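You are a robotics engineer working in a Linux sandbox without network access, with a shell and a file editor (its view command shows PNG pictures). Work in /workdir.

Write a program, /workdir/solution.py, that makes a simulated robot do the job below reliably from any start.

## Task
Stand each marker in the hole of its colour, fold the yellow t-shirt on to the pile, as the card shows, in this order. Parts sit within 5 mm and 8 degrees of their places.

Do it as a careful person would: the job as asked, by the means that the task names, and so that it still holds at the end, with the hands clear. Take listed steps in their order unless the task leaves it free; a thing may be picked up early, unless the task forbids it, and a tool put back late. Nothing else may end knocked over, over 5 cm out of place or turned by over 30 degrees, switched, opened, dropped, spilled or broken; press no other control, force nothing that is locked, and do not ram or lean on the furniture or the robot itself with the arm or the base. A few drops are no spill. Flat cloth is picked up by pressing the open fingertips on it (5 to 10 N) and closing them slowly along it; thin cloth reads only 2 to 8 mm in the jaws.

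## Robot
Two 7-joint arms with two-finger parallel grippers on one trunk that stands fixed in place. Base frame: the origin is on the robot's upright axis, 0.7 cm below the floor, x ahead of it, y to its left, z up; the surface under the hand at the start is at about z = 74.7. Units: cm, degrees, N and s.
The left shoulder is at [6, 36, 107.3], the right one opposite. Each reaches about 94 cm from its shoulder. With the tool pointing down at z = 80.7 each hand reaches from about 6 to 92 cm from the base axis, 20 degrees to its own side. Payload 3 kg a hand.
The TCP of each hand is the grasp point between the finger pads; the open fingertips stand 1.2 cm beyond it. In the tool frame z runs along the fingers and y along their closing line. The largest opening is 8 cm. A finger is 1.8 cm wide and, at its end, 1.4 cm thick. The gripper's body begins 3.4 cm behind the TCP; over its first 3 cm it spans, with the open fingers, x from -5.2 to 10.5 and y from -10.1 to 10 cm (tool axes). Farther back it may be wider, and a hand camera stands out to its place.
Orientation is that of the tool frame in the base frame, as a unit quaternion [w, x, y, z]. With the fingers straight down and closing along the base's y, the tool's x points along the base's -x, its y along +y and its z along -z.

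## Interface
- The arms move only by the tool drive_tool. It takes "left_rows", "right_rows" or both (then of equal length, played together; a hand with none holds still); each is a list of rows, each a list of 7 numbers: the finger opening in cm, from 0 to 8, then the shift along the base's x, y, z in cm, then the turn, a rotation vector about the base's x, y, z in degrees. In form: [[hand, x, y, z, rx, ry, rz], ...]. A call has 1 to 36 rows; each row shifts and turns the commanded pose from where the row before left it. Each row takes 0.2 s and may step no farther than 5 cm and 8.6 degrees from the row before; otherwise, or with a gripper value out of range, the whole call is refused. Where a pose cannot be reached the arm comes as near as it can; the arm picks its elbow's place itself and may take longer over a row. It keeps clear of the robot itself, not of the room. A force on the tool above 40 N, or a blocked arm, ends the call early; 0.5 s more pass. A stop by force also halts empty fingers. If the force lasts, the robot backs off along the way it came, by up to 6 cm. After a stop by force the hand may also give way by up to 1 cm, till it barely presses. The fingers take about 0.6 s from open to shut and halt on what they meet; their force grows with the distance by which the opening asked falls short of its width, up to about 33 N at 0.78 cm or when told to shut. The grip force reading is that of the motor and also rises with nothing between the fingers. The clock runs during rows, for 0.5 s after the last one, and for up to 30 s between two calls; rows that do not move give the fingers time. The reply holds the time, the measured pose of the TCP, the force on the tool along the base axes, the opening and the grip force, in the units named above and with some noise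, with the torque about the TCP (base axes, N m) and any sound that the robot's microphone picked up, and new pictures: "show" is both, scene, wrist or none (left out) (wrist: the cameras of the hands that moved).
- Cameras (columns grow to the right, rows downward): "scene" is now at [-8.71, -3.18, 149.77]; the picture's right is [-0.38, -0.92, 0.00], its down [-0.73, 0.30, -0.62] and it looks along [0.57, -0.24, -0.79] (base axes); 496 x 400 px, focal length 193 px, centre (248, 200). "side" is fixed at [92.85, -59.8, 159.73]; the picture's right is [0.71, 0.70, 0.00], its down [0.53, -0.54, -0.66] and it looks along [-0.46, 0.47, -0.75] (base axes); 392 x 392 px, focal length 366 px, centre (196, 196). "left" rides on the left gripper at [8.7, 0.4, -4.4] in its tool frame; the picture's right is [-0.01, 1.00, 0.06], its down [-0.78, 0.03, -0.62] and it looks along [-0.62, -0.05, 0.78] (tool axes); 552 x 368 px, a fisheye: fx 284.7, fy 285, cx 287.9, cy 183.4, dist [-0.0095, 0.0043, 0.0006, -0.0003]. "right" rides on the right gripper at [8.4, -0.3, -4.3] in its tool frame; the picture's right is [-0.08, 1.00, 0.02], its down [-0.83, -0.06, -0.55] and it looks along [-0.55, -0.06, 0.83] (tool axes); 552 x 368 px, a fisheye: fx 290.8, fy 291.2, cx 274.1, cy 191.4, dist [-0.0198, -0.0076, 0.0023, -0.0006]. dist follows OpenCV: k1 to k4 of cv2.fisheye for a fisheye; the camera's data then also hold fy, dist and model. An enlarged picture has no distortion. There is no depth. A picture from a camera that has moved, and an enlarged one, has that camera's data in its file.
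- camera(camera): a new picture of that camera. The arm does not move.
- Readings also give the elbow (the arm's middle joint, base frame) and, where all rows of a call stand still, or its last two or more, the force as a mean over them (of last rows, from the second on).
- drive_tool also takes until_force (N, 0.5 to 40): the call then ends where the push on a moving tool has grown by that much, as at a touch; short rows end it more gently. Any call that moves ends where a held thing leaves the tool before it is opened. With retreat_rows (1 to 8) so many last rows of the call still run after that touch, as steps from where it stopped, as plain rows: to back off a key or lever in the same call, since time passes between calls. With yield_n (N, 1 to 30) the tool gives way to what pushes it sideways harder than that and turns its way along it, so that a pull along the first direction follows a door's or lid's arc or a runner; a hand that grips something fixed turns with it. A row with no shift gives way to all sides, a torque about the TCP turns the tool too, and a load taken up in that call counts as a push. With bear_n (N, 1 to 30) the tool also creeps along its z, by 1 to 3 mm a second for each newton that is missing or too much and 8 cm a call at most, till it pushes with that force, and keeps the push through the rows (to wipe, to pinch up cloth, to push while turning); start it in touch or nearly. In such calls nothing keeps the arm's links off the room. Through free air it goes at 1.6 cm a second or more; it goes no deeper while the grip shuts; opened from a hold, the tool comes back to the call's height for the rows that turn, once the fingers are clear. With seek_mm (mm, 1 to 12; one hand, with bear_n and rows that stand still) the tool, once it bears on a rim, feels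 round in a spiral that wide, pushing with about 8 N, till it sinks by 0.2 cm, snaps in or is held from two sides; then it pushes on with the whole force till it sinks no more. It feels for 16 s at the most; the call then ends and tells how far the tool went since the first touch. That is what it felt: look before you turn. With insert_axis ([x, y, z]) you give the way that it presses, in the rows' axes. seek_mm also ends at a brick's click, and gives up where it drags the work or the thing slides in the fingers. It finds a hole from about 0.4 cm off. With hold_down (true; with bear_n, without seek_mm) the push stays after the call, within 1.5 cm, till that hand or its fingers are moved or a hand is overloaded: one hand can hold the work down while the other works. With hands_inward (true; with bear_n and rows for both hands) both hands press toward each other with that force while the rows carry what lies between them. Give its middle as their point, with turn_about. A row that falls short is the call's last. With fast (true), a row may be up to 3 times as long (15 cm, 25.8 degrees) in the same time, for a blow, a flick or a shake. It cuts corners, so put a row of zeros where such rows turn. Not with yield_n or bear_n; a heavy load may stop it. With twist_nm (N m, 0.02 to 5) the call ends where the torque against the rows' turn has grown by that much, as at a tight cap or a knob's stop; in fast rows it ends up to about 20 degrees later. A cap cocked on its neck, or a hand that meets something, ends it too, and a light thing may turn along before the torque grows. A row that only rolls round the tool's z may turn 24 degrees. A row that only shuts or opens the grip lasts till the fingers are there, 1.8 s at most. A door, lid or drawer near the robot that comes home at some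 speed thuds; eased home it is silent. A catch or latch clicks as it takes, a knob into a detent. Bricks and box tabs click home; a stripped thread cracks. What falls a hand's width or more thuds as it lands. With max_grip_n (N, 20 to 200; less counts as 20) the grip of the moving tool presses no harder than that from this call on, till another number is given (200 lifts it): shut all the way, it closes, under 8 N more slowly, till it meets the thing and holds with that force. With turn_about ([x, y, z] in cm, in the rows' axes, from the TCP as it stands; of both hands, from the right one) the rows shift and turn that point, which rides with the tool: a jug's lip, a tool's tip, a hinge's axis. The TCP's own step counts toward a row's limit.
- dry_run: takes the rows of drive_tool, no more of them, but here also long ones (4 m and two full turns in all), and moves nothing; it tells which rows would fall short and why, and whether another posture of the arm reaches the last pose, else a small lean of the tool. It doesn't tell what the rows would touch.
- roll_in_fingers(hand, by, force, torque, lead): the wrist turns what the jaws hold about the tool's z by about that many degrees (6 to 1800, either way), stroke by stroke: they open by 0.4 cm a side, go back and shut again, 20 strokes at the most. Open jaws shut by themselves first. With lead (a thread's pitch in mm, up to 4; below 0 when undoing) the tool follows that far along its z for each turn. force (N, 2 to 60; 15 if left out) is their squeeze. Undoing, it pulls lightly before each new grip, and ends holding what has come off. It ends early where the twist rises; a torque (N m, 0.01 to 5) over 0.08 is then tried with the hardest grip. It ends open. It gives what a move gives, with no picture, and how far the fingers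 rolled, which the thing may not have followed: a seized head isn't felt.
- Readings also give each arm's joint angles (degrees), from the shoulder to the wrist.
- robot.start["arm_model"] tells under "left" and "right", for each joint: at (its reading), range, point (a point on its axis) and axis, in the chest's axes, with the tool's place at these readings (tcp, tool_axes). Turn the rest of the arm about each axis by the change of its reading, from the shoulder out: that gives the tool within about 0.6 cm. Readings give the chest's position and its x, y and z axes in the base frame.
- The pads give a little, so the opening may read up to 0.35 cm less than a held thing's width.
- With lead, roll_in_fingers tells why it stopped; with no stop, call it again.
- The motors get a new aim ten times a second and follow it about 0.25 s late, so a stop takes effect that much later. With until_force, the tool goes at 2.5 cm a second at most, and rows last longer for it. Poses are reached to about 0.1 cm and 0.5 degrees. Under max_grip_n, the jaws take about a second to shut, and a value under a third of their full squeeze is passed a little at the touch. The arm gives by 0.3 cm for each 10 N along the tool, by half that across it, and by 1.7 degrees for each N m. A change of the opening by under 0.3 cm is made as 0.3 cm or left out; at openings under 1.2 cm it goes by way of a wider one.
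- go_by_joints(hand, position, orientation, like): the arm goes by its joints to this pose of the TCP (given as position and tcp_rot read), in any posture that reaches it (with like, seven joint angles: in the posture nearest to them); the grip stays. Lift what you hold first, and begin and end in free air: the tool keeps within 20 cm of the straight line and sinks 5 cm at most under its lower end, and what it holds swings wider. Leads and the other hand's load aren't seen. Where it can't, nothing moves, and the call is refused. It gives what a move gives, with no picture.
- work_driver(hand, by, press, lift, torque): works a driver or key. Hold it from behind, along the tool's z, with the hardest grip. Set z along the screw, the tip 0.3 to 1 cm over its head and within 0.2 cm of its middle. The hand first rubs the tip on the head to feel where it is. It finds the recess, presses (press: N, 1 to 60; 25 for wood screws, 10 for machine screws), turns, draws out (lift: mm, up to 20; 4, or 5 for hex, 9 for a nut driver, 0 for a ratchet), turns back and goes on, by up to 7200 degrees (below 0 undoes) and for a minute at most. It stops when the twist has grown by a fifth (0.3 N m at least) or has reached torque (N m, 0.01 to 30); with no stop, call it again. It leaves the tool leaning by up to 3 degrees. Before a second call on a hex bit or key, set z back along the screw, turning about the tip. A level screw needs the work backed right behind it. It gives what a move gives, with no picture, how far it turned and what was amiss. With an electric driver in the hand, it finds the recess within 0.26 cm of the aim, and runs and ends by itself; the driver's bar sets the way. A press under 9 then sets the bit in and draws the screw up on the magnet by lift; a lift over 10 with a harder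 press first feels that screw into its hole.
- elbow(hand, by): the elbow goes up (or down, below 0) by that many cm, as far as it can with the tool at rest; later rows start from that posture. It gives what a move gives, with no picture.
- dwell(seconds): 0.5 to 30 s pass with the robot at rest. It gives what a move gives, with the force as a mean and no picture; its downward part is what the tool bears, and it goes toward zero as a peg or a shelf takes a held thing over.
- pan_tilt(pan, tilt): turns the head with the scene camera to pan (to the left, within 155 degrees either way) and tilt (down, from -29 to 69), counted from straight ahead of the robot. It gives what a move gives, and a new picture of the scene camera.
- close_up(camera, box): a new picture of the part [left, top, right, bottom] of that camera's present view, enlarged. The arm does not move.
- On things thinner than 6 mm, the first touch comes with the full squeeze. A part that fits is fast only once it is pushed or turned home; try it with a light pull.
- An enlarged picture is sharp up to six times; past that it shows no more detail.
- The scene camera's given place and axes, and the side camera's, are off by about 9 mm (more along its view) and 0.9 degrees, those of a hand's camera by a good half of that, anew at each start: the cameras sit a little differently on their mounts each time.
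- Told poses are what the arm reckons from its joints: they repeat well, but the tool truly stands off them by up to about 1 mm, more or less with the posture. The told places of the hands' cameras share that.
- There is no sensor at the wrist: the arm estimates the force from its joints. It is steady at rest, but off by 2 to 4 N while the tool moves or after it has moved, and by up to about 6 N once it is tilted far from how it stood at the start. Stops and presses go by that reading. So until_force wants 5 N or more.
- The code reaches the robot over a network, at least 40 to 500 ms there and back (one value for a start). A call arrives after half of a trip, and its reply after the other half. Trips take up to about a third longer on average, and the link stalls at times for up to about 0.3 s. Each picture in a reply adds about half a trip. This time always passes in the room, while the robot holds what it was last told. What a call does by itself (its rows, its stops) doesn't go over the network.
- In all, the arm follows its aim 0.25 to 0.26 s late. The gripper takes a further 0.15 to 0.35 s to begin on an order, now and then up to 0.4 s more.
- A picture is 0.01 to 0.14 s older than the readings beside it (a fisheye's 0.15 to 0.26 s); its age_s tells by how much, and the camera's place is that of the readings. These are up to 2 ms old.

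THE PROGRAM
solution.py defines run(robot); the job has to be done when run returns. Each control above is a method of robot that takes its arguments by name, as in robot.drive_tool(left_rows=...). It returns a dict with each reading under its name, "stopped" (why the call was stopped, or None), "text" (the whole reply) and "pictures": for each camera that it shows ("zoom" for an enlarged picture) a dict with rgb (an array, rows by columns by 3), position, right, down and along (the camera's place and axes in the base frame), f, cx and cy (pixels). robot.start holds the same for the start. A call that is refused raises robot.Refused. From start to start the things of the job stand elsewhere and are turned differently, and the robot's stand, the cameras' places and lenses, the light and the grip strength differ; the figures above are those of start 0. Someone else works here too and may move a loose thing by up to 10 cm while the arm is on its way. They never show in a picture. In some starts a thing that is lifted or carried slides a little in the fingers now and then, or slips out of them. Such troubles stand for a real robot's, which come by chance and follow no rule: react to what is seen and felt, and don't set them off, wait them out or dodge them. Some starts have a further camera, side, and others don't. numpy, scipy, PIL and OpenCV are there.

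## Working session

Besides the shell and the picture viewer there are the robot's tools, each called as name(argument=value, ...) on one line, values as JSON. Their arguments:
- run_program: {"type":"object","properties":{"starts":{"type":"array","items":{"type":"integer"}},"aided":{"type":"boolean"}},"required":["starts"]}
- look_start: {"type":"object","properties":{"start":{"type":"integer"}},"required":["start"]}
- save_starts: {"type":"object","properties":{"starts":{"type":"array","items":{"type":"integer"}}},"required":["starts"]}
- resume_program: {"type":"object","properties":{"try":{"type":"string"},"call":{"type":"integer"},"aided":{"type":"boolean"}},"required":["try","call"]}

Start 0 reads:
t: 0.0
left_position: [62.2, -3.11, 110.11]
left_tcp_rot: [0.0, -0.001, 1.0, 0.0]
left_force: [0.0, 0.0, 0.0]
left_torque: [0.0, 0.0, 0.0]
left_finger_gap: 7.99
left_grip_force: 0.0
left_joint angles: [29.6, 24.3, 6.6, 80.8, -2.8, 75.1, 36.5]
left_elbow: [23.28, 25.1, 132.69]
right_position: [36.96, -47.05, 110.58]
right_tcp_rot: [0.0, -0.002, 1.0, -0.001]
right_force: [0.0, 0.0, 0.0]
right_torque: [0.0, 0.0, 0.0]
right_finger_gap: 7.99
right_grip_force: 0.0
right_joint angles: [-17.7, -41.8, -1.7, 151.3, -1.3, 70.4, -18.6]
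right_elbow: [-8.31, -31.71, 136.41]
chest position: [-0.02, -0.0, 107.29]
chest axes: [[1.0, 0.0005, 0.0], [-0.0005, 1.0, 0.0], [0.0, 0.0, 1.0]]
head pan, tilt: [-22.4, 51.8]
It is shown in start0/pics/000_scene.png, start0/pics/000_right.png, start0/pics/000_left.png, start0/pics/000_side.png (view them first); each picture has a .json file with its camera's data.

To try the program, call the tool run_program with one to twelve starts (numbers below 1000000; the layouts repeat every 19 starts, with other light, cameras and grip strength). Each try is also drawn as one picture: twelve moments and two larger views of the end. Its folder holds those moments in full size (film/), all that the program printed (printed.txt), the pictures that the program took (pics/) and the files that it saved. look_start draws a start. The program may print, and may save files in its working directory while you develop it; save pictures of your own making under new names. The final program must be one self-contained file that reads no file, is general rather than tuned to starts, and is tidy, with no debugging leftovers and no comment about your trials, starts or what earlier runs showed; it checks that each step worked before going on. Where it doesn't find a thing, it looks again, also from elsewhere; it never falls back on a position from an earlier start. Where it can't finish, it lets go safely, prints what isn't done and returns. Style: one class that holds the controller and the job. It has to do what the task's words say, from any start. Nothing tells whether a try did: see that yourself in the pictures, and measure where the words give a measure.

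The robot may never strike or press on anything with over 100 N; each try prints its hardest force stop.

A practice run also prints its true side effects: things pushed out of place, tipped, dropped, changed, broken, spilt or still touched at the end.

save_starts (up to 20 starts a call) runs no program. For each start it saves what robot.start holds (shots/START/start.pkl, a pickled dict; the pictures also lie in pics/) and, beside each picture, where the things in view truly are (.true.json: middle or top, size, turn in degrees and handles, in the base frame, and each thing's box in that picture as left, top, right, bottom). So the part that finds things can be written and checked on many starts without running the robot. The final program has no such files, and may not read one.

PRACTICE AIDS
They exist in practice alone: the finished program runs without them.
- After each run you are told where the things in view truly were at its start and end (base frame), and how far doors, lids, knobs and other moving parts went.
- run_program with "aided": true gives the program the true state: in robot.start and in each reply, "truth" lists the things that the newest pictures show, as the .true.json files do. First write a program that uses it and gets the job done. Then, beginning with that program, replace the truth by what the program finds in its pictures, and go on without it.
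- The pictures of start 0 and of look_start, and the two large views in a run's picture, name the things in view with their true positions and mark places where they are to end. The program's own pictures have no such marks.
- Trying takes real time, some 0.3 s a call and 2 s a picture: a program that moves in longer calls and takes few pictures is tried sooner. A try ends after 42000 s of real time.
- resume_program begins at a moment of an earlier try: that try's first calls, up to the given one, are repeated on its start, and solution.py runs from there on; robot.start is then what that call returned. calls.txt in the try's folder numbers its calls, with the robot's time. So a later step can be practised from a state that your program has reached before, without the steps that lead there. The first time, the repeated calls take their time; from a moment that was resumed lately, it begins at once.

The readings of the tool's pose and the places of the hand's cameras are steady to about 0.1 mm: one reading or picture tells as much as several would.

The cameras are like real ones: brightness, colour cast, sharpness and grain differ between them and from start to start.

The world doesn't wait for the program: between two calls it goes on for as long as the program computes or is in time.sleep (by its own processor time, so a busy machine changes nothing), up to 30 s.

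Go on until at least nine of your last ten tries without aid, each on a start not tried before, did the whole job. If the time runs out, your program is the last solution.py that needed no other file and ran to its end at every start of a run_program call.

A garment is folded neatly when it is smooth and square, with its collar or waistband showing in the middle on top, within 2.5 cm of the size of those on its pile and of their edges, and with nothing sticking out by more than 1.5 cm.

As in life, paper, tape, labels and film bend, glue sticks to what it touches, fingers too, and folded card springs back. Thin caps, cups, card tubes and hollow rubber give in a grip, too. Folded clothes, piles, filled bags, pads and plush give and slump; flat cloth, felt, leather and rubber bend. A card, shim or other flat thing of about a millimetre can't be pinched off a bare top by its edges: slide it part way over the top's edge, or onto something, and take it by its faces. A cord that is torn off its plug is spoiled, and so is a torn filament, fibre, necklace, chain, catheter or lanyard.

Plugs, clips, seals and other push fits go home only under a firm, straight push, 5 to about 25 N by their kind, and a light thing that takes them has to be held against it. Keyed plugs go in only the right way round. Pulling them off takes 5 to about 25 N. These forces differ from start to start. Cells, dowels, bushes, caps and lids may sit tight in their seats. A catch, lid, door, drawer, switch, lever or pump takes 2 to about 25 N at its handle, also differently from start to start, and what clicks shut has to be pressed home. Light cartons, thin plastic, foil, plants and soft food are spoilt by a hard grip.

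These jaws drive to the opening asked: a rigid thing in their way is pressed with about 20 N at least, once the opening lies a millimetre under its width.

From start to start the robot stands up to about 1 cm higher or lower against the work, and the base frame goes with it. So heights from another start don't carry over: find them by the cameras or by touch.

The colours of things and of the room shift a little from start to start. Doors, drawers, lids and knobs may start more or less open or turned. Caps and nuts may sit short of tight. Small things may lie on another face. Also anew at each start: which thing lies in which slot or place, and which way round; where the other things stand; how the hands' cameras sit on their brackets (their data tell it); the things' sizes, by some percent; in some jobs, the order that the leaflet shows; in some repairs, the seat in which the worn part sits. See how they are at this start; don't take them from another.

```bash
cd /workdir; ls -laR . | head -50; cat start0/pics/*.json; nproc; free -g; python3 -c "import cv2, numpy, scipy; print(cv2.__version__, numpy.__version__, scipy.__version__)"
```

```text
.:
total 16
drwxr-xr-x  4 agent agent 4096 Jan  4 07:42 .
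drwxr-xr-x 22 root  root  4096 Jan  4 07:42 ..
drwxr-xr-x  2 agent agent 4096 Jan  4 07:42 pics
drwxr-xr-x  3 agent agent 4096 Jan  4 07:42 start0

./pics:
total 8
drwxr-xr-x 2 agent agent 4096 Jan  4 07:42 .
drwxr-xr-x 4 agent agent 4096 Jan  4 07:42 ..

./start0:
total 12
drwxr-xr-x 3 agent agent 4096 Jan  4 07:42 .
drwxr-xr-x 4 agent agent 4096 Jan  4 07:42 ..
drwxr-xr-x 2 agent agent 4096 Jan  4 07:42 pics

./start0/pics:
total 1048
drwxr-xr-x 2 agent agent   4096 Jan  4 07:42 .
drwxr-xr-x 3 agent agent   4096 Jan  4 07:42 ..
-rw-r--r-- 1 agent agent    273 Jan  1  1970 000_left.json
-rw-r--r-- 1 agent agent 268882 Jan  1  1970 000_left.png
-rw-r--r-- 1 agent agent    276 Jan  1  1970 000_right.json
-rw-r--r-- 1 agent agent 237334 Jan  1  1970 000_right.png
-rw-r--r-- 1 agent agent    195 Jan  1  1970 000_scene.json
-rw-r--r-- 1 agent agent 268352 Jan  1  1970 000_scene.png
-rw-r--r-- 1 agent agent    195 Jan  1  1970 000_side.json
-rw-r--r-- 1 agent agent 268734 Jan  1  1970 000_side.png
{"position": [53.5, -2.73, 114.51], "right": [0.0077, 0.9981, -0.0622], "down": [0.7849, 0.0325, 0.6188], "along": [0.6196, -0.0537, -0.7831], "f": 284.7, "cx": 287.9, "cy": 183.4, "fy": 285.0, "dist": [-0.0095, 0.0043, 0.0006, -0.0003], "model": "fisheye", "age_s": 0.208}{"position": [28.61, -47.39, 114.91], "right": [0.0787, 0.9966, -0.0243], "down": [0.8321, -0.0523, 0.5522], "along": [0.549, -0.0636, -0.8334], "f": 290.8, "cx": 274.1, "cy": 191.4, "fy": 291.2, "dist": [-0.0198, -0.0076, 0.0023, -0.0006], "model": "fisheye", "age_s": 0.177}{"position": [-8.71, -3.18, 149.77], "right": [-0.3814, -0.9244, 0.0], "down": [-0.7268, 0.2998, -0.618], "along": [0.5713, -0.2357, -0.7862], "f": 192.8, "cx": 248.0, "cy": 200.0, "age_s": 0.04}{"position": [92.85, -59.8, 159.73], "right": [0.7129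, 0.7013, 0.0], "down": [0.5291, -0.5378, -0.6564], "along": [-0.4603, 0.4679, -0.7544], "f": 366.5, "cx": 196.0, "cy": 196.0, "age_s": 0.076}2
               total        used        free      shared  buff/cache   available
Mem:               3           0           3           0           0           3
Swap:              0           0           0
4.12.0 2.3.5 1.16.1
```

View /workdir/start0/pics/000_scene.png

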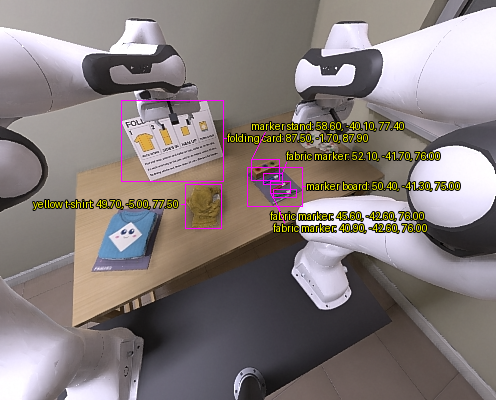

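View /workdir/start0/pics/000_right.png

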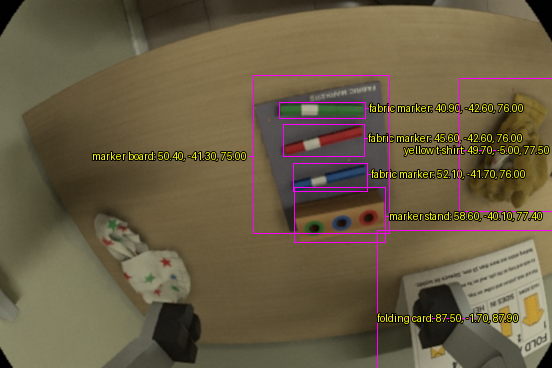

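View /workdir/start0/pics/000_left.png

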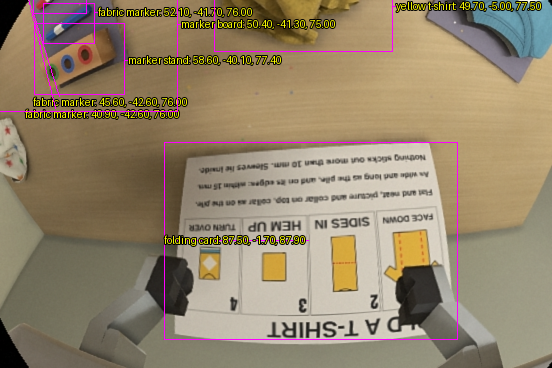

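View /workdir/start0/pics/000_side.png

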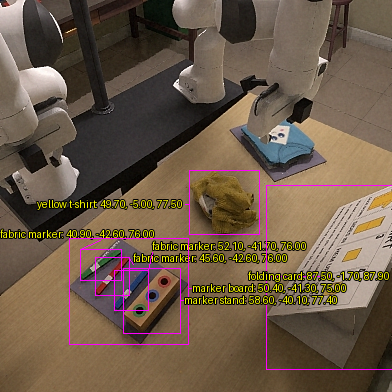

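save_starts(starts=[0,1,2,3,4,5,6,7,8,9,10,11,12,13,14,15,16,17,18])

```text
shots/0: start.pkl, pics/000_scene.true.json, pics/000_right.true.json, pics/000_left.true.json, pics/000_side.true.json
shots/1: start.pkl, pics/000_scene.true.json, pics/000_right.true.json, pics/000_left.true.json, pics/000_side.true.json
shots/2: start.pkl, pics/000_scene.true.json, pics/000_right.true.json, pics/000_left.true.json, pics/000_side.true.json
shots/3: start.pkl, pics/000_scene.true.json, pics/000_right.true.json, pics/000_left.true.json, pics/000_side.true.json
shots/4: start.pkl, pics/000_scene.true.json, pics/000_right.true.json, pics/000_left.true.json, pics/000_side.true.json
shots/5: start.pkl, pics/000_scene.true.json, pics/000_right.true.json, pics/000_left.true.json, pics/000_side.true.json
shots/6: start.pkl, pics/000_scene.true.json, pics/000_right.true.json, pics/000_left.true.json, pics/000_side.true.json
shots/7: start.pkl, pics/000_scene.true.json, pics/000_right.true.json, pics/000_left.true.json, pics/000_side.true.json
shots/8: start.pkl, pics/000_scene.true.json, pics/000_right.true.json, pics/000_left.true.json, pics/000_side.true.json
shots/9: start.pkl, pics/000_scene.true.json, pics/000_right.true.json, pics/000_left.true.json, pics/000_side.true.json
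shots/10: start.pkl, pics/000_scene.true.json, pics/000_right.true.json, pics/000_left.true.json, pics/000_side.true.json
shots/11: start.pkl, pics/000_scene.true.json, pics/000_right.true.json, pics/000_left.true.json, pics/000_side.true.json
shots/12: start.pkl, pics/000_scene.true.json, pics/000_right.true.json, pics/000_left.true.json, pics/000_side.true.json
shots/13: start.pkl, pics/000_scene.true.json, pics/000_right.true.json, pics/000_left.true.json, pics/000_side.true.json
shots/14: start.pkl, pics/000_scene.true.json, pics/000_right.true.json, pics/000_left.true.json, pics/000_side.true.json
shots/15: start.pkl, pics/000_scene.true.json, pics/000_right.true.json, pics/000_left.true.json, pics/000_side.true.json
shots/16: start.pkl, pics/000_scene.true.json, pics/000_right.true.json, pics/000_left.true.json, pics/000_side.true.json
shots/17: start.pkl, pics/000_scene.true.json, pics/000_right.true.json, pics/000_left.true.json, pics/000_side.true.json
shots/18: start.pkl, pics/000_scene.true.json, pics/000_right.true.json, pics/000_left.true.json, pics/000_side.true.json
```

look_start(start=1)

```text
t: 0.0
left_position: [48.53, -0.53, 108.42]
left_tcp_rot: [0.0, 0.0, 1.0, 0.0]
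left_force: [0.0, 0.0, 0.0]
left_torque: [0.0, 0.0, 0.0]
left_finger_gap: 7.99
left_grip_force: 0.1
left_joint angles: [33.1, 1.7, 7.7, 114.5, -0.2, 63.8, 40.9]
left_elbow: [13.0, 30.1, 138.62]
right_position: [37.05, -52.62, 104.94]
right_tcp_rot: [-0.001, 0.0, 1.0, 0.001]
right_force: [0.0, 0.0, 0.0]
right_torque: [0.0, 0.0, 0.0]
right_finger_gap: 7.99
right_grip_force: 0.1
right_joint angles: [-28.4, -33.9, 0.2, 154.6, 0.1, 59.4, -28.3]
right_elbow: [-3.5, -30.9, 138.09]
chest position: [-0.01, 0.0, 107.31]
chest axes: [[1.0, 0.0, 0.0], [0.0, 1.0, 0.0], [0.0, 0.0, 1.0]]
head pan, tilt: [-25.0, 50.2]
pictures: runs/002_start1/pics/000_scene.png, runs/002_start1/pics/000_right.png, runs/002_start1/pics/000_left.png, runs/002_start1/pics/000_side.png
```

```bash
cd /workdir; cat shots/0/pics/000_scene.true.json; echo; python3 -c "
import pickle
d=pickle.load(open('shots/0/start.pkl','rb'))
for k,v in d.items():
    if k=='pictures':
        for c,p in v.items(): print(c,{a:(b if a!='rgb' else b.shape) for a,b in p.items()})
    else: print(k,v)
"
```

```text
{"time_s": 0.0, "things": [{"name": "fabric marker", "centre": [45.6, -42.6, 76.0], "size": [1.6, 1.4, 11.8], "yaw": 12.0, "tilt": 90, "foot_top_z": [74.9, 77.1], "box": [270, 181, 290, 193]}, {"name": "fabric marker", "centre": [52.1, -41.7, 76.0], "size": [1.6, 1.4, 11.8], "yaw": 11.0, "tilt": 90, "foot_top_z": [74.9, 77.1], "box": [263, 173, 282, 184]}, {"name": "fabric marker", "centre": [40.9, -42.6, 76.0], "size": [1.6, 1.4, 11.8], "yaw": -3.0, "tilt": 90, "foot_top_z": [74.9, 77.1], "box": [273, 189, 296, 197]}, {"name": "yellow t-shirt", "centre": [49.7, -5.0, 77.5], "corners": [[37.4, -6.5, 75.0], [56.0, -13.8, 75.6], [61.2, -1.8, 75.0], [39.3, 3.5, 76.0]], "top_z": 83.9, "own_corners": [[56.0, -6.2, 75.8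], [54.6, 0.5, 74.8], [40.3, 3.1, 75.0], [59.5, -2.9, 74.8]], "lies_open": 0.21, "neck": [50.0, -6.4, 74.9], "box": [185, 184, 221, 228]}, {"name": "folding card", "centre": [87.5, -1.7, 87.9], "size": [42.0, 19.3, 26.5], "yaw": -84.0, "tilt": 0, "foot_top_z": [74.7, 101.2], "box": [121, 100, 223, 181]}, {"name": "marker board", "centre": [50.4, -41.3, 75.0], "size": [18.5, 24.1, 0.6], "yaw": -82.0, "tilt": 0, "foot_top_z": [74.7, 75.3], "box": [247, 167, 302, 206]}, {"name": "marker stand", "centre": [58.6, -40.1, 77.4], "size": [14.4, 5.2, 4.2], "yaw": -82.0, "tilt": 0, "foot_top_z": [75.3, 79.5], "box": [251, 159, 279, 180]}]}
stopped None
text t: 0.0
left_position: [62.2, -3.11, 110.11]
left_tcp_rot: [0.0, -0.001, 1.0, 0.0]
left_force: [0.0, 0.0, 0.0]
left_torque: [0.0, 0.0, 0.0]
left_finger_gap: 7.99
left_grip_force: 0.0
left_joint angles: [29.6, 24.3, 6.6, 80.8, -2.8, 75.1, 36.5]
left_elbow: [23.28, 25.1, 132.69]
right_position: [36.96, -47.05, 110.58]
right_tcp_rot: [0.0, -0.002, 1.0, -0.001]
right_force: [0.0, 0.0, 0.0]
right_torque: [0.0, 0.0, 0.0]
right_finger_gap: 7.99
right_grip_force: 0.0
right_joint angles: [-17.7, -41.8, -1.7, 151.3, -1.3, 70.4, -18.6]
right_elbow: [-8.31, -31.71, 136.41]
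chest position: [-0.02, -0.0, 107.29]
chest axes: [[1.0, 0.0005, 0.0], [-0.0005, 1.0, 0.0], [0.0, 0.0, 1.0]]
head pan, tilt: [-22.4, 51.8]
t 0.0
left_position [62.2, -3.11, 110.11]
left_tcp_rot [0.0, -0.001, 1.0, 0.0]
left_force [0.0, 0.0, 0.0]
left_torque [0.0, 0.0, 0.0]
left_finger_gap 7.99
left_grip_force 0.0
left_joint angles [29.6, 24.3, 6.6, 80.8, -2.8, 75.1, 36.5]
left_elbow [23.28, 25.1, 132.69]
right_position [36.96, -47.05, 110.58]
right_tcp_rot [0.0, -0.002, 1.0, -0.001]
right_force [0.0, 0.0, 0.0]
right_torque [0.0, 0.0, 0.0]
right_finger_gap 7.99
right_grip_force 0.0
right_joint angles [-17.7, -41.8, -1.7, 151.3, -1.3, 70.4, -18.6]
right_elbow [-8.31, -31.71, 136.41]
chest position [-0.02, -0.0, 107.29]
chest axes [[1.0, 0.0005, 0.0], [-0.0005, 1.0, 0.0], [0.0, 0.0, 1.0]]
head pan, tilt [-22.4, 51.8]
scene {'position': array([ -8.71,  -3.18, 149.77]), 'right': array([-0.3814, -0.9244,  0.    ]), 'down': array([-0.7268,  0.2998, -0.618 ]), 'along': array([ 0.5713, -0.2357, -0.7862]), 'f': 192.8, 'cx': 248.0, 'cy': 200.0, 'age_s': 0.04, 'rgb': (400, 496, 3)}
right {'position': array([ 28.61, -47.39, 114.91]), 'right': array([ 0.0787,  0.9966, -0.0243]), 'down': array([ 0.8321, -0.0523,  0.5522]), 'along': array([ 0.549 , -0.0636, -0.8334]), 'f': 290.8, 'cx': 274.1, 'cy': 191.4, 'fy': 291.2, 'dist': array([-0.0198, -0.0076,  0.0023, -0.0006]), 'model': 'fisheye', 'age_s': 0.177, 'rgb': (368, 552, 3)}
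left {'position': array([ 53.5 ,  -2.73, 114.51]), 'right': array([ 0.0077,  0.9981, -0.0622]), 'down': array([0.7849, 0.0325, 0.6188]), 'along': array([ 0.6196, -0.0537, -0.7831]), 'f': 284.7, 'cx': 287.9, 'cy': 183.4, 'fy': 285.0, 'dist': array([-0.0095,  0.0043,  0.0006, -0.0003]), 'model': 'fisheye', 'age_s': 0.208, 'rgb': (368, 552, 3)}
side {'position': array([ 92.85, -59.8 , 159.73]), 'right': array([0.7129, 0.7013, 0.    ]), 'down': array([ 0.5291, -0.5378, -0.6564]), 'along': array([-0.4603,  0.4679, -0.7544]), 'f': 366.5, 'cx': 196.0, 'cy': 196.0, 'age_s': 0.076, 'rgb': (392, 392, 3)}
arm_model {'left': {'at': [29.63, 24.31, 6.65, 80.78, -2.82, 75.08, 36.46], 'range': [[-164.0, 164.0], [-99.0, 99.0], [-164.0, 164.0], [6.0, 174.0], [-164.0, 164.0], [-33.0, 179.0], [-209.0, 119.0]], 'point': [[6.0, 36.0, 0.0], [6.0, 36.0, 0.0], [17.31, 29.57, 28.8], [23.33, 25.05, 25.43], [55.13, 2.09, 23.5], [55.13, 2.09, 23.5], [62.21, -3.14, 12.8]], 'axis': [[0.0, 0.0, -1.0], [0.4944, 0.8692, 0.0], [-0.3578, 0.2035, -0.9114], [0.5827, 0.8113, -0.0476], [-0.7775, 0.5737, 0.2576], [0.5937, 0.8047, -0.0002], [0.0001, 0.0001, 1.0]], 'slides': [False, False, False, False, False, False, False], 'tcp': [62.21, -3.14, 2.8], 'tool_axes': [[-1.0, -0.0008, 0.0001], [-0.0008, 1.0, -0.0001], [-0.0001, -0.0001, -1.0]]}, 'right': {'at': [-17.69, -41.78, -1.66, 151.35, -1.25, 70.42, -18.65], 'range': [[-164.0, 164.0], [-99.0, 99.0], [-164.0, 164.0], [6.0, 174.0], [-164.0, 164.0], [-33.0, 179.0], [-209.0, 119.0]], 'point': [[6.0, -36.0, 0.0], [6.0, -36.0, 0.0], [-14.06, -29.6, 23.57], [-8.27, -31.7, 29.06], [28.6, -44.24, 23.96], [28.6, -44.24, 23.96], [36.94, -47.04, 13.26]], 'axis': [[0.0, 0.0, 1.0], [0.3038, 0.9527, 0.0], [-0.6347, 0.2024, 0.7458], [0.3243, 0.9458, 0.0193], [0.8933, -0.2995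, -0.3351], [0.3174, 0.9483, -0.0013], [-0.0004, -0.0012, -1.0]], 'slides': [False, False, False, False, False, False, False], 'tcp': [36.94, -47.06, 3.26], 'tool_axes': [[-1.0, -0.0025, 0.0004], [-0.0025, 1.0, -0.0012], [-0.0004, -0.0012, -1.0]]}}
```

```bash
cd /workdir; mkdir -p tmp; python3 -c "
from PIL import Image
import numpy as np
for cam,n in (('scene',5),('side',5)):
    ims=[Image.open(f'shots/{i}/pics/000_{cam}.png') for i in range(19)]
    w,h=ims[0].size
    if cam=='scene':
        ims=[im.crop((40,60,440,340)) for im in ims]; w,h=ims[0].size
    M=Image.new('RGB',(w*n,h*4))
    for i,im in enumerate(ims): M.paste(im,((i%n)*w,(i//n)*h))
    M.save(f'tmp/m_{cam}.png')
"
```

```text
(no output)
```

View /workdir/tmp/m_scene.png

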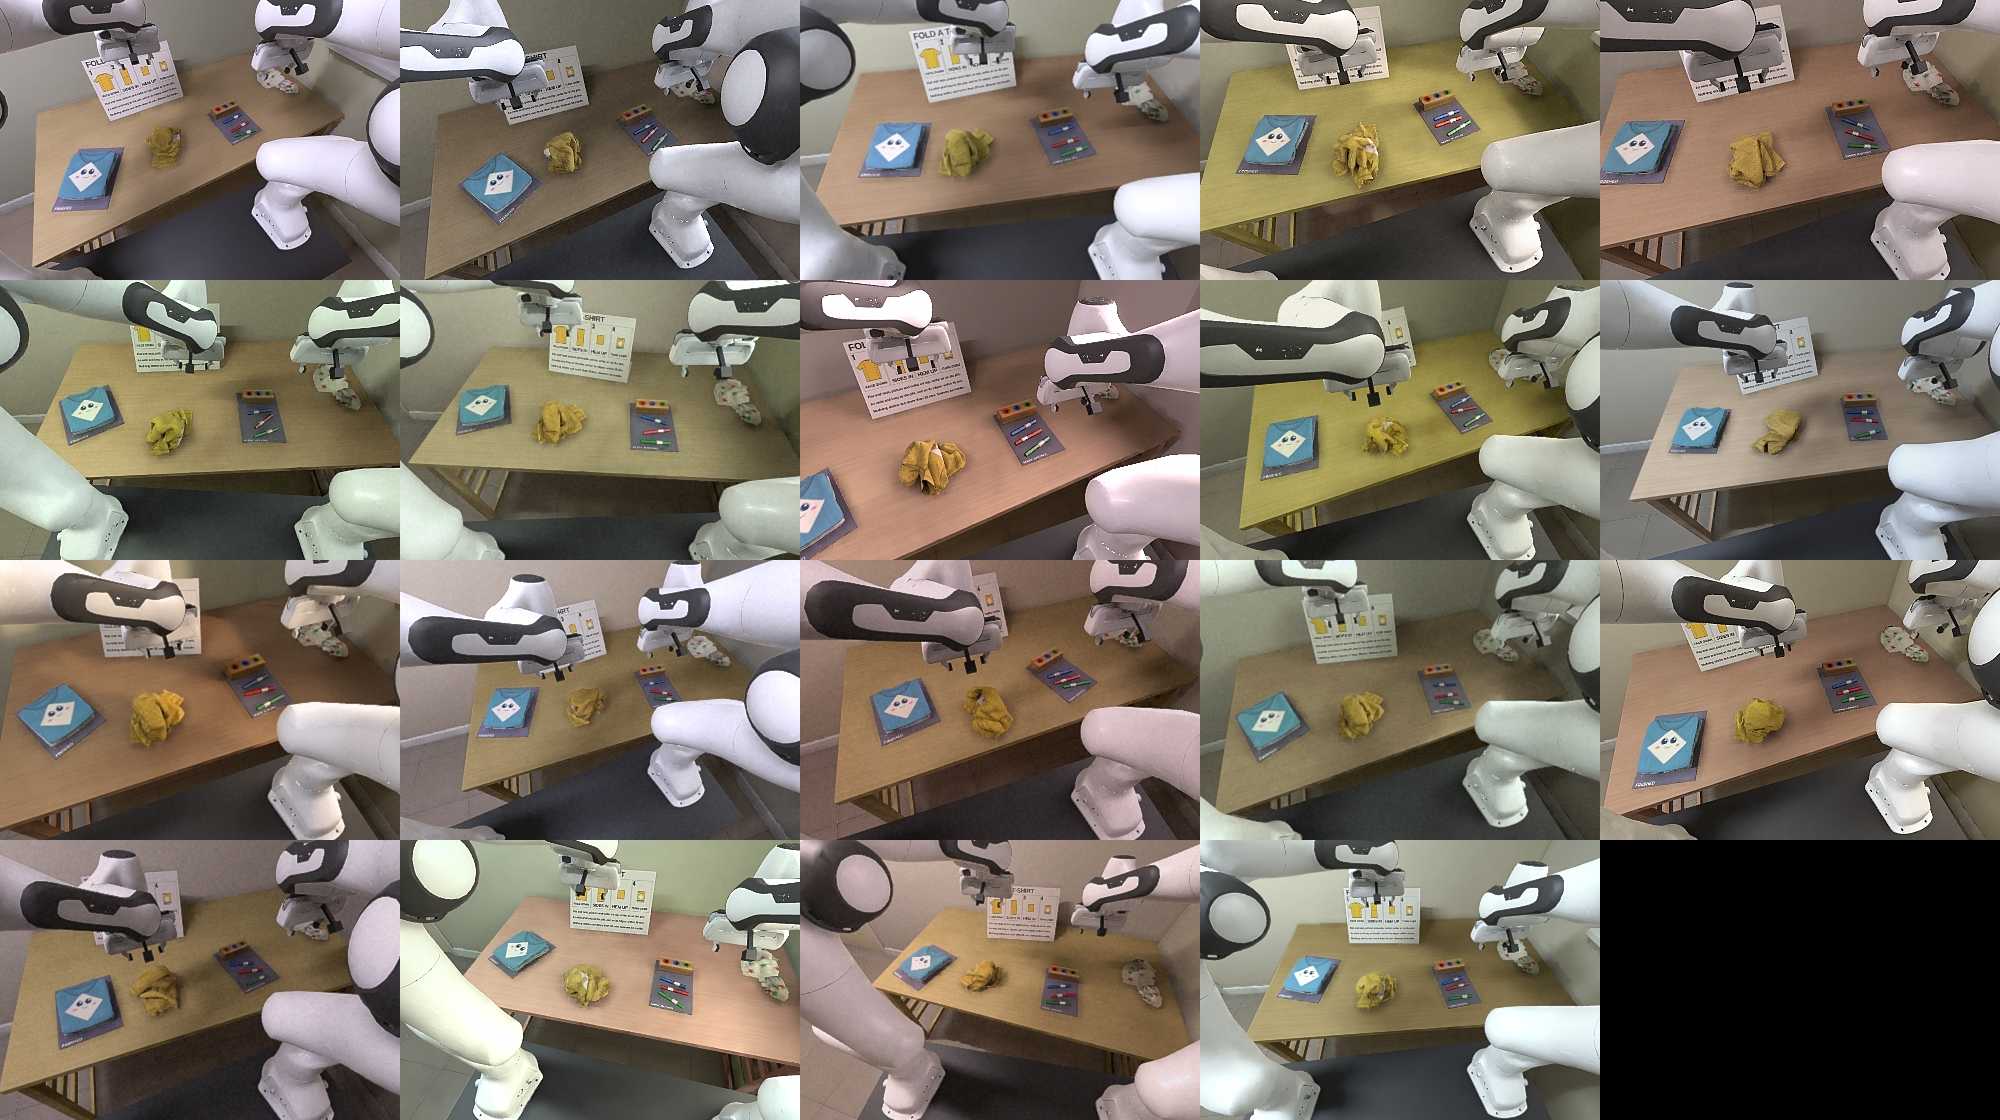

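View /workdir/tmp/m_side.png

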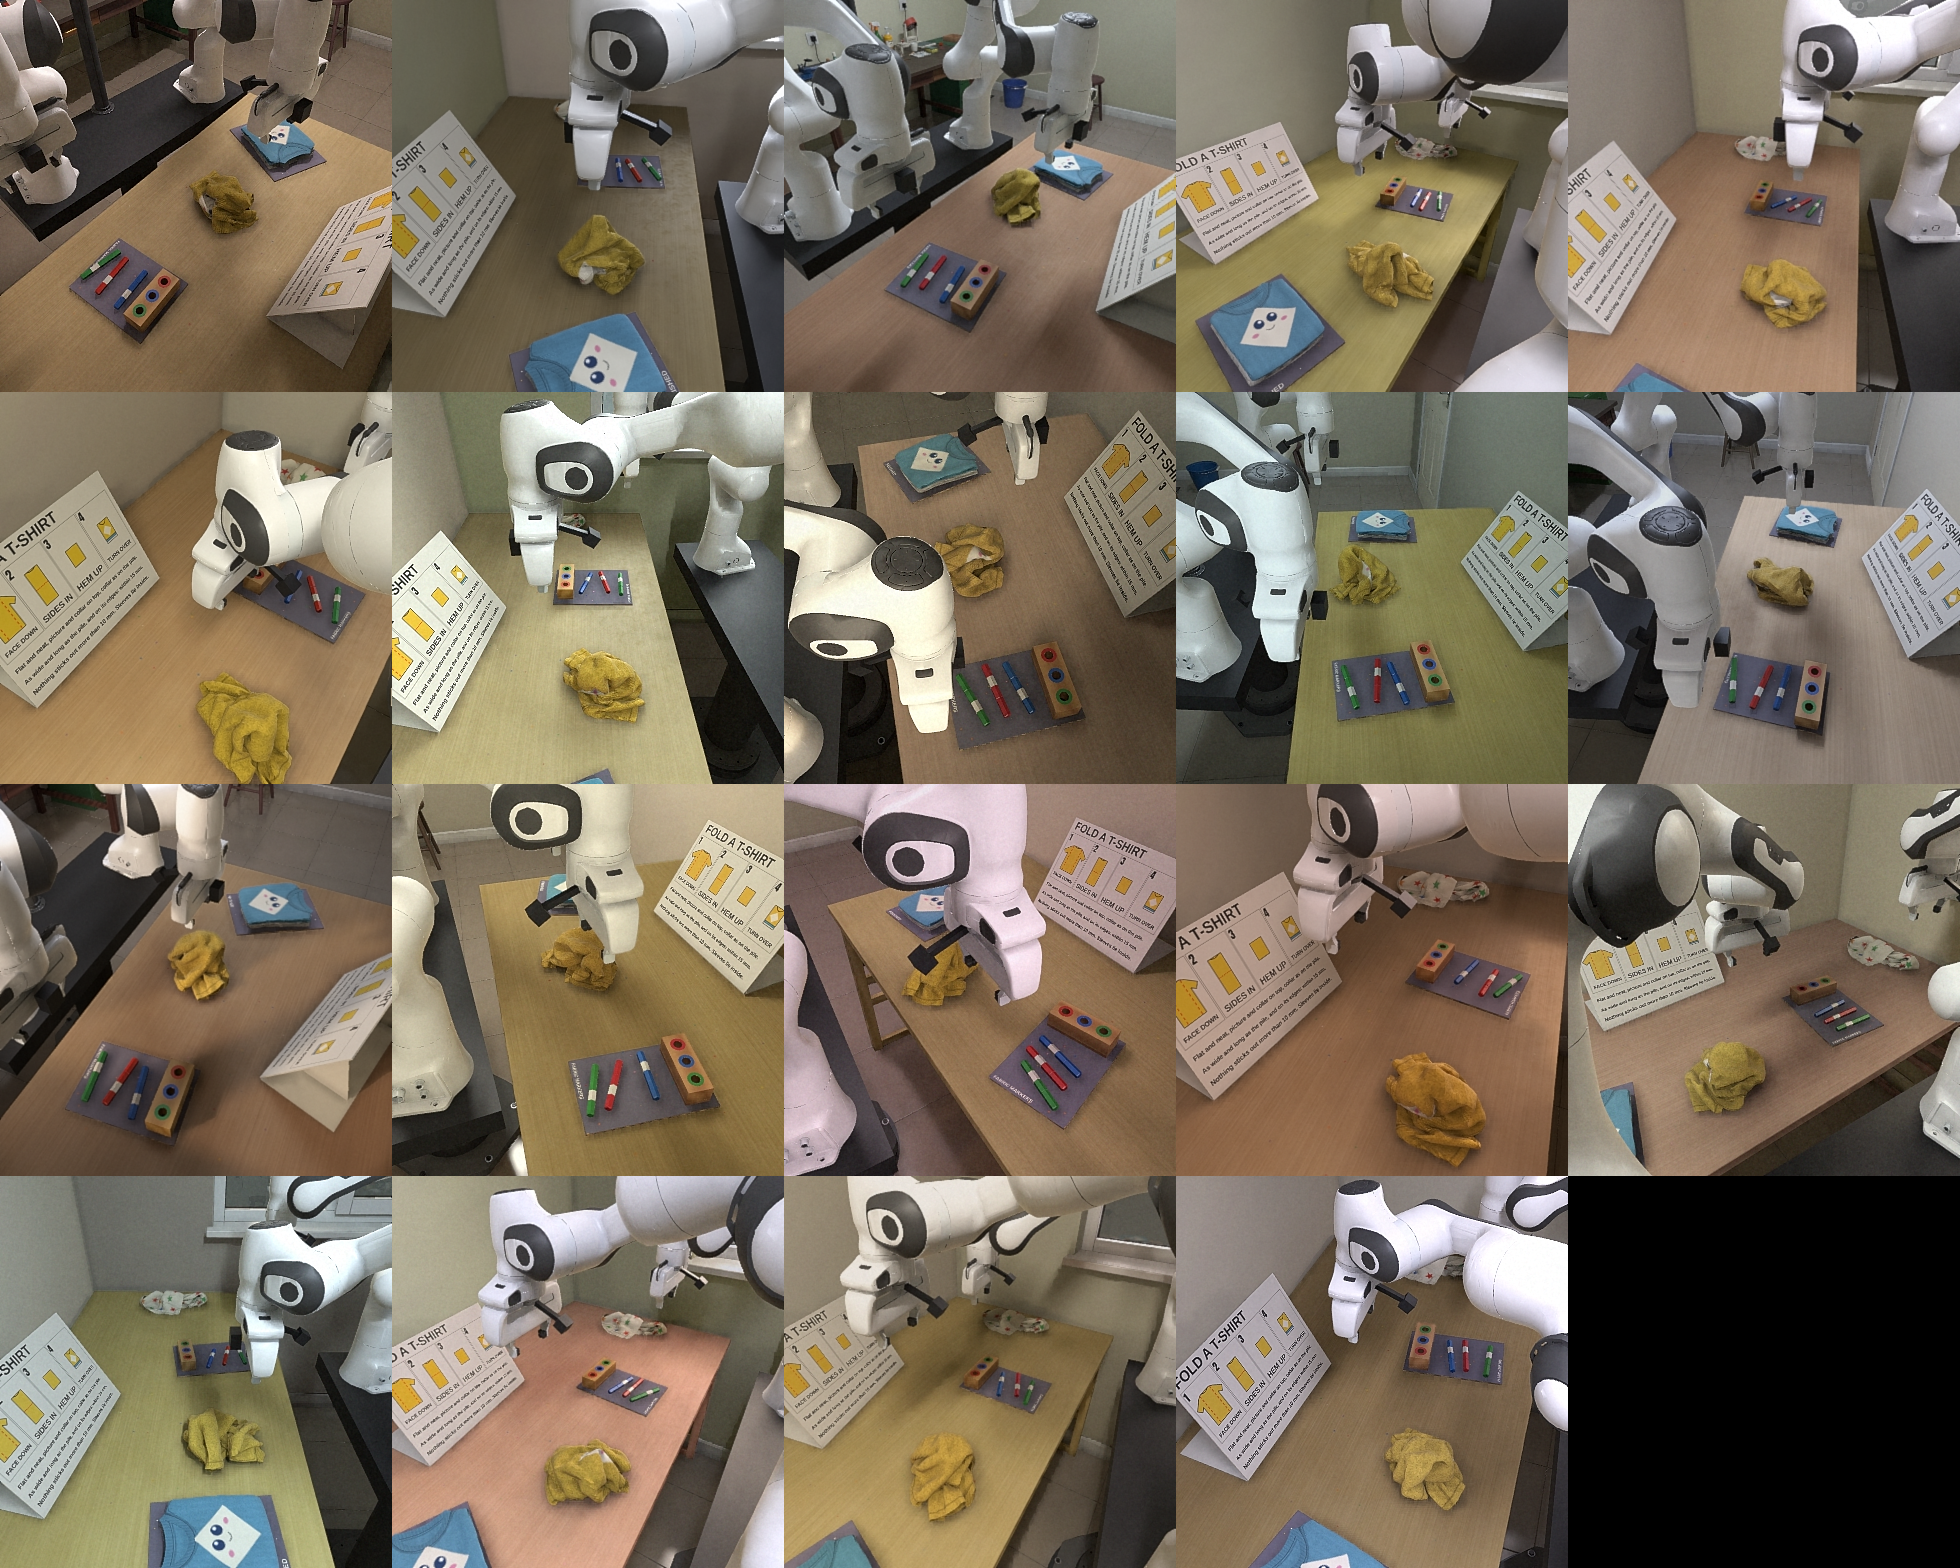

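```bash
cd /workdir; python3 -c "
import json,pickle
for i in range(19):
    T={}
    for c in ('scene','right','left','side'):
        for t in json.load(open(f'shots/{i}/pics/000_{c}.true.json'))['things']:
            T[(t['name'],tuple(t['centre']))]=t
    d=pickle.load(open(f'shots/{i}/start.pkl','rb'))
    s=''
    for (n,c),t in T.items():
        if n=='fabric marker': s+=f\" M{c[:2]} {t['yaw']} {t['size'][2]}\"
    for (n,c),t in T.items():
        if n=='yellow t-shirt': s+=f\"\n   shirt {c} {t['top_z']} {t['lies_open']}\"
        elif n!='fabric marker': s+=f\" {n[-5:]} {c} {t.get('size')} {t.get('yaw')} {t.get('foot_top_z')[0]}\"
    p=d['pictures']['scene']
    print(i,s,'\n   cam',p['position'],p['f'],p['rgb'].shape, d['pictures']['left']['f'])
"
cat > solution.py <<'E'
import numpy as np
def run(robot):
    r=robot.drive_tool(left_rows=[[8,-1.5,3.5,0,0,0,0]]*14)
    r=robot.pan_tilt(pan=0,tilt=45)
    p=r['pictures']['scene']
    def pr(X):
        d=np.array(X)-p['position']
        return p['cx']+p['f']*d@p['right']/(d@p['along']),p['cy']+p['f']*d@p['down']/(d@p['along'])
    for X,h in (([87,-2,88],50),([50,-5,77],35),([50,35,77],45),([50,-41,77],40),([50,0,75],110)):
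        u,v=pr(X)
        r=robot.close_up(camera='scene',box=[int(u-h),int(v-h*.8),int(u+h),int(v+h*.8)])
        print(r['text'],{k:(v if k!='rgb' else v.shape) for k,v in r['pictures']['zoom'].items()})
    print(r.keys())
    print(r.get('truth'))
E
```

```text
0  M(45.6, -42.6) 12.0 11.8 M(52.1, -41.7) 11.0 11.8 M(40.9, -42.6) -3.0 11.8
   shirt (49.7, -5.0, 77.5) 83.9 0.21  card (87.5, -1.7, 87.9) [42.0, 19.3, 26.5] -84.0 74.7 board (50.4, -41.3, 75.0) [18.5, 24.1, 0.6] -82.0 74.7 stand (58.6, -40.1, 77.4) [14.4, 5.2, 4.2] -82.0 75.3 
   cam [ -8.71  -3.18 149.77] 192.8 (400, 496, 3) 284.7Traceback (most recent call last):
  File "<string>", line 14, in <module>
    elif n!='fabric marker': s+=f" {n[-5:]} {c} {t.get('size')} {t.get('yaw')} {t.get('foot_top_z')[0]}"
                                                                                ~~~~~~~~~~~~~~~~~~~^^^
TypeError: 'NoneType' object is not subscriptable
```

run_program(starts=[0], aided=true)

```text
start 0: the program ran to its end; ended at 7 s after 7 calls; force stops 0; side effects: none; picture: runs/003_start0/film.png
truly, at the start (base frame, cm): fabric marker middle [45.6, -42.6, 76.0], turned 12.0 degrees; fabric marker middle [52.1, -41.7, 76.0], turned 11.0 degrees; fabric marker middle [40.9, -42.6, 76.0], turned -3.0 degrees; yellow t-shirt middle [49.7, -5.0, 77.5], its own corners (two of the hem, then the upper outer ends) [[56.0, -6.2, 75.8], [54.6, 0.5, 74.8], [40.3, 3.1, 75.0], [59.5, -2.9, 74.8]], the middle of its top edge [50.0, -6.4, 74.9], 21% lying open; folding card middle [87.5, -1.7, 87.9], turned -84.0 degrees; marker board middle [50.4, -41.3, 75.0], turned -82.0 degrees; marker stand middle [58.6, -40.1, 77.4], turned -82.0 degrees
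truly, at the end (base frame, cm): fabric marker middle [45.6, -42.6, 76.0], turned 12.0 degrees; fabric marker middle [52.1, -41.7, 76.0], turned 11.0 degrees; fabric marker middle [40.9, -42.6, 76.0], turned -3.0 degrees; yellow t-shirt middle [49.7, -5.0, 77.5], its own corners (two of the hem, then the upper outer ends) [[56.0, -6.2, 75.8], [54.6, 0.5, 74.8], [40.3, 3.1, 75.0], [59.5, -2.9, 74.8]], the middle of its top edge [50.0, -6.4, 74.9], 21% lying open; folded t-shirt middle [45.6, 27.9, 78.2]; marker board middle [50.4, -41.3, 75.0], turned -82.0 degrees; folded t-shirt middle [46.0, 28.1, 76.3]; shirt board middle [45.5, 28.3, 75.0], turned -110.0 degrees; marker stand middle [58.6, -40.1, 77.4], turned -82.0 degrees
 has an f, cx and cy of its own {'position': array([-7.3600e+00,  1.0000e-02,  1.5081e+02]), 'right': array([ 0.0013, -1.    ,  0.    ]), 'down': array([-0.7065, -0.0009, -0.7077]), 'along': array([ 0.7077,  0.0009, -0.7065]), 'f': 1062.8, 'cx': 650.3, 'cy': 67.7, 'age_s': 0.036, 'rgb': (400, 496, 3)}
6.20 times; it has an f, cx and cy of its own {'position': array([-7.3600e+00,  1.0000e-02,  1.5081e+02]), 'right': array([ 0.0013, -1.    ,  0.    ]), 'down': array([-0.7065, -0.0009, -0.7077]), 'along': array([ 0.7077,  0.0009, -0.7065]), 'f': 1195.7, 'cx': -279.0, 'cy': 51.2, 'age_s': 0.046, 'rgb': (400, 496, 3)}
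2.26 times; it has an f, cx and cy of its own {'position': array([-7.3600e+00,  1.0000e-02,  1.5081e+02]), 'right': array([ 0.0013, -1.    ,  0.    ]), 'down': array([-0.7065, -0.0009, -0.7077]), 'along': array([ 0.7077,  0.0009, -0.7065]), 'f': 434.8, 'cx': 248.0, 'cy': 141.4, 'age_s': 0.047, 'rgb': (400, 496, 3)}
dict_keys(['stopped', 'text', '2.26 times; it has an f, cx and cy of its own', 'truth', 'pictures'])
[{'name': 'fabric marker', 'centre': [45.6, -42.6, 76.0], 'size': [1.6, 1.4, 11.8], 'yaw': 12.0, 'tilt': 90, 'foot_top_z': [74.9, 77.1]}, {'name': 'fabric marker', 'centre': [52.1, -41.7, 76.0], 'size': [1.6, 1.4, 11.8], 'yaw': 11.0, 'tilt': 90, 'foot_top_z': [74.9, 77.1]}, {'name': 'fabric marker', 'centre': [40.9, -42.6, 76.0], 'size': [1.6, 1.4, 11.8], 'yaw': -3.0, 'tilt': 90, 'foot_top_z': [74.9, 77.1]}, {'name': 'yellow t-shirt', 'centre': [49.7, -5.0, 77.5], 'corners': [[37.4, -6.5, 75.0], [56.0, -13.8, 75.6], [61.2, -1.8, 75.0], [39.3, 3.5, 76.0]], 'top_z': 83.9, 'own_corners': [[56.0, -6.2, 75.8], [54.6, 0.5, 74.8], [40.3, 3.1, 75.0], [59.5, -2.9, 74.8]], 'lies_open': 0.21, 'neck': [50.0, -6.4, 74.9]}, {'name': 'folded t-shirt', 'centre': [45.6, 27.9, 78.2], 'corners': [[32.5, 24.9, 78.3], [51.0, 16.2, 78.8], [57.0, 33.8, 79.0], [37.1, 38.1, 78.3]], 'top_z': 79.3}, {'name': 'marker board', 'centre': [50.4, -41.3, 75.0], 'size': [18.5, 24.1, 0.6], 'yaw': -82.0, 'tilt': 0, 'foot_top_z': [74.7, 75.3]}, {'name': 'folded t-shirt', 'centre': [46.0, 28.1, 76.3], 'corners': [[32.9, 25.4, 76.5], [51.0, 16.3, 76.9], [57.5, 33.7, 77.0], [37.7, 38.4, 76.6]], 'top_z': 77.3}, {'name': 'shirt board', 'centre': [45.5, 28.3, 75.0], 'size': [20.9, 28.9, 0.6], 'yaw': -110.0, 'tilt': 0, 'foot_top_z': [74.7, 75.3]}, {'name': 'marker stand', 'centre': [58.6, -40.1, 77.4], 'size':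 [14.4, 5.2, 4.2], 'yaw': -82.0, 'tilt': 0, 'foot_top_z': [75.3, 79.5]}]
```

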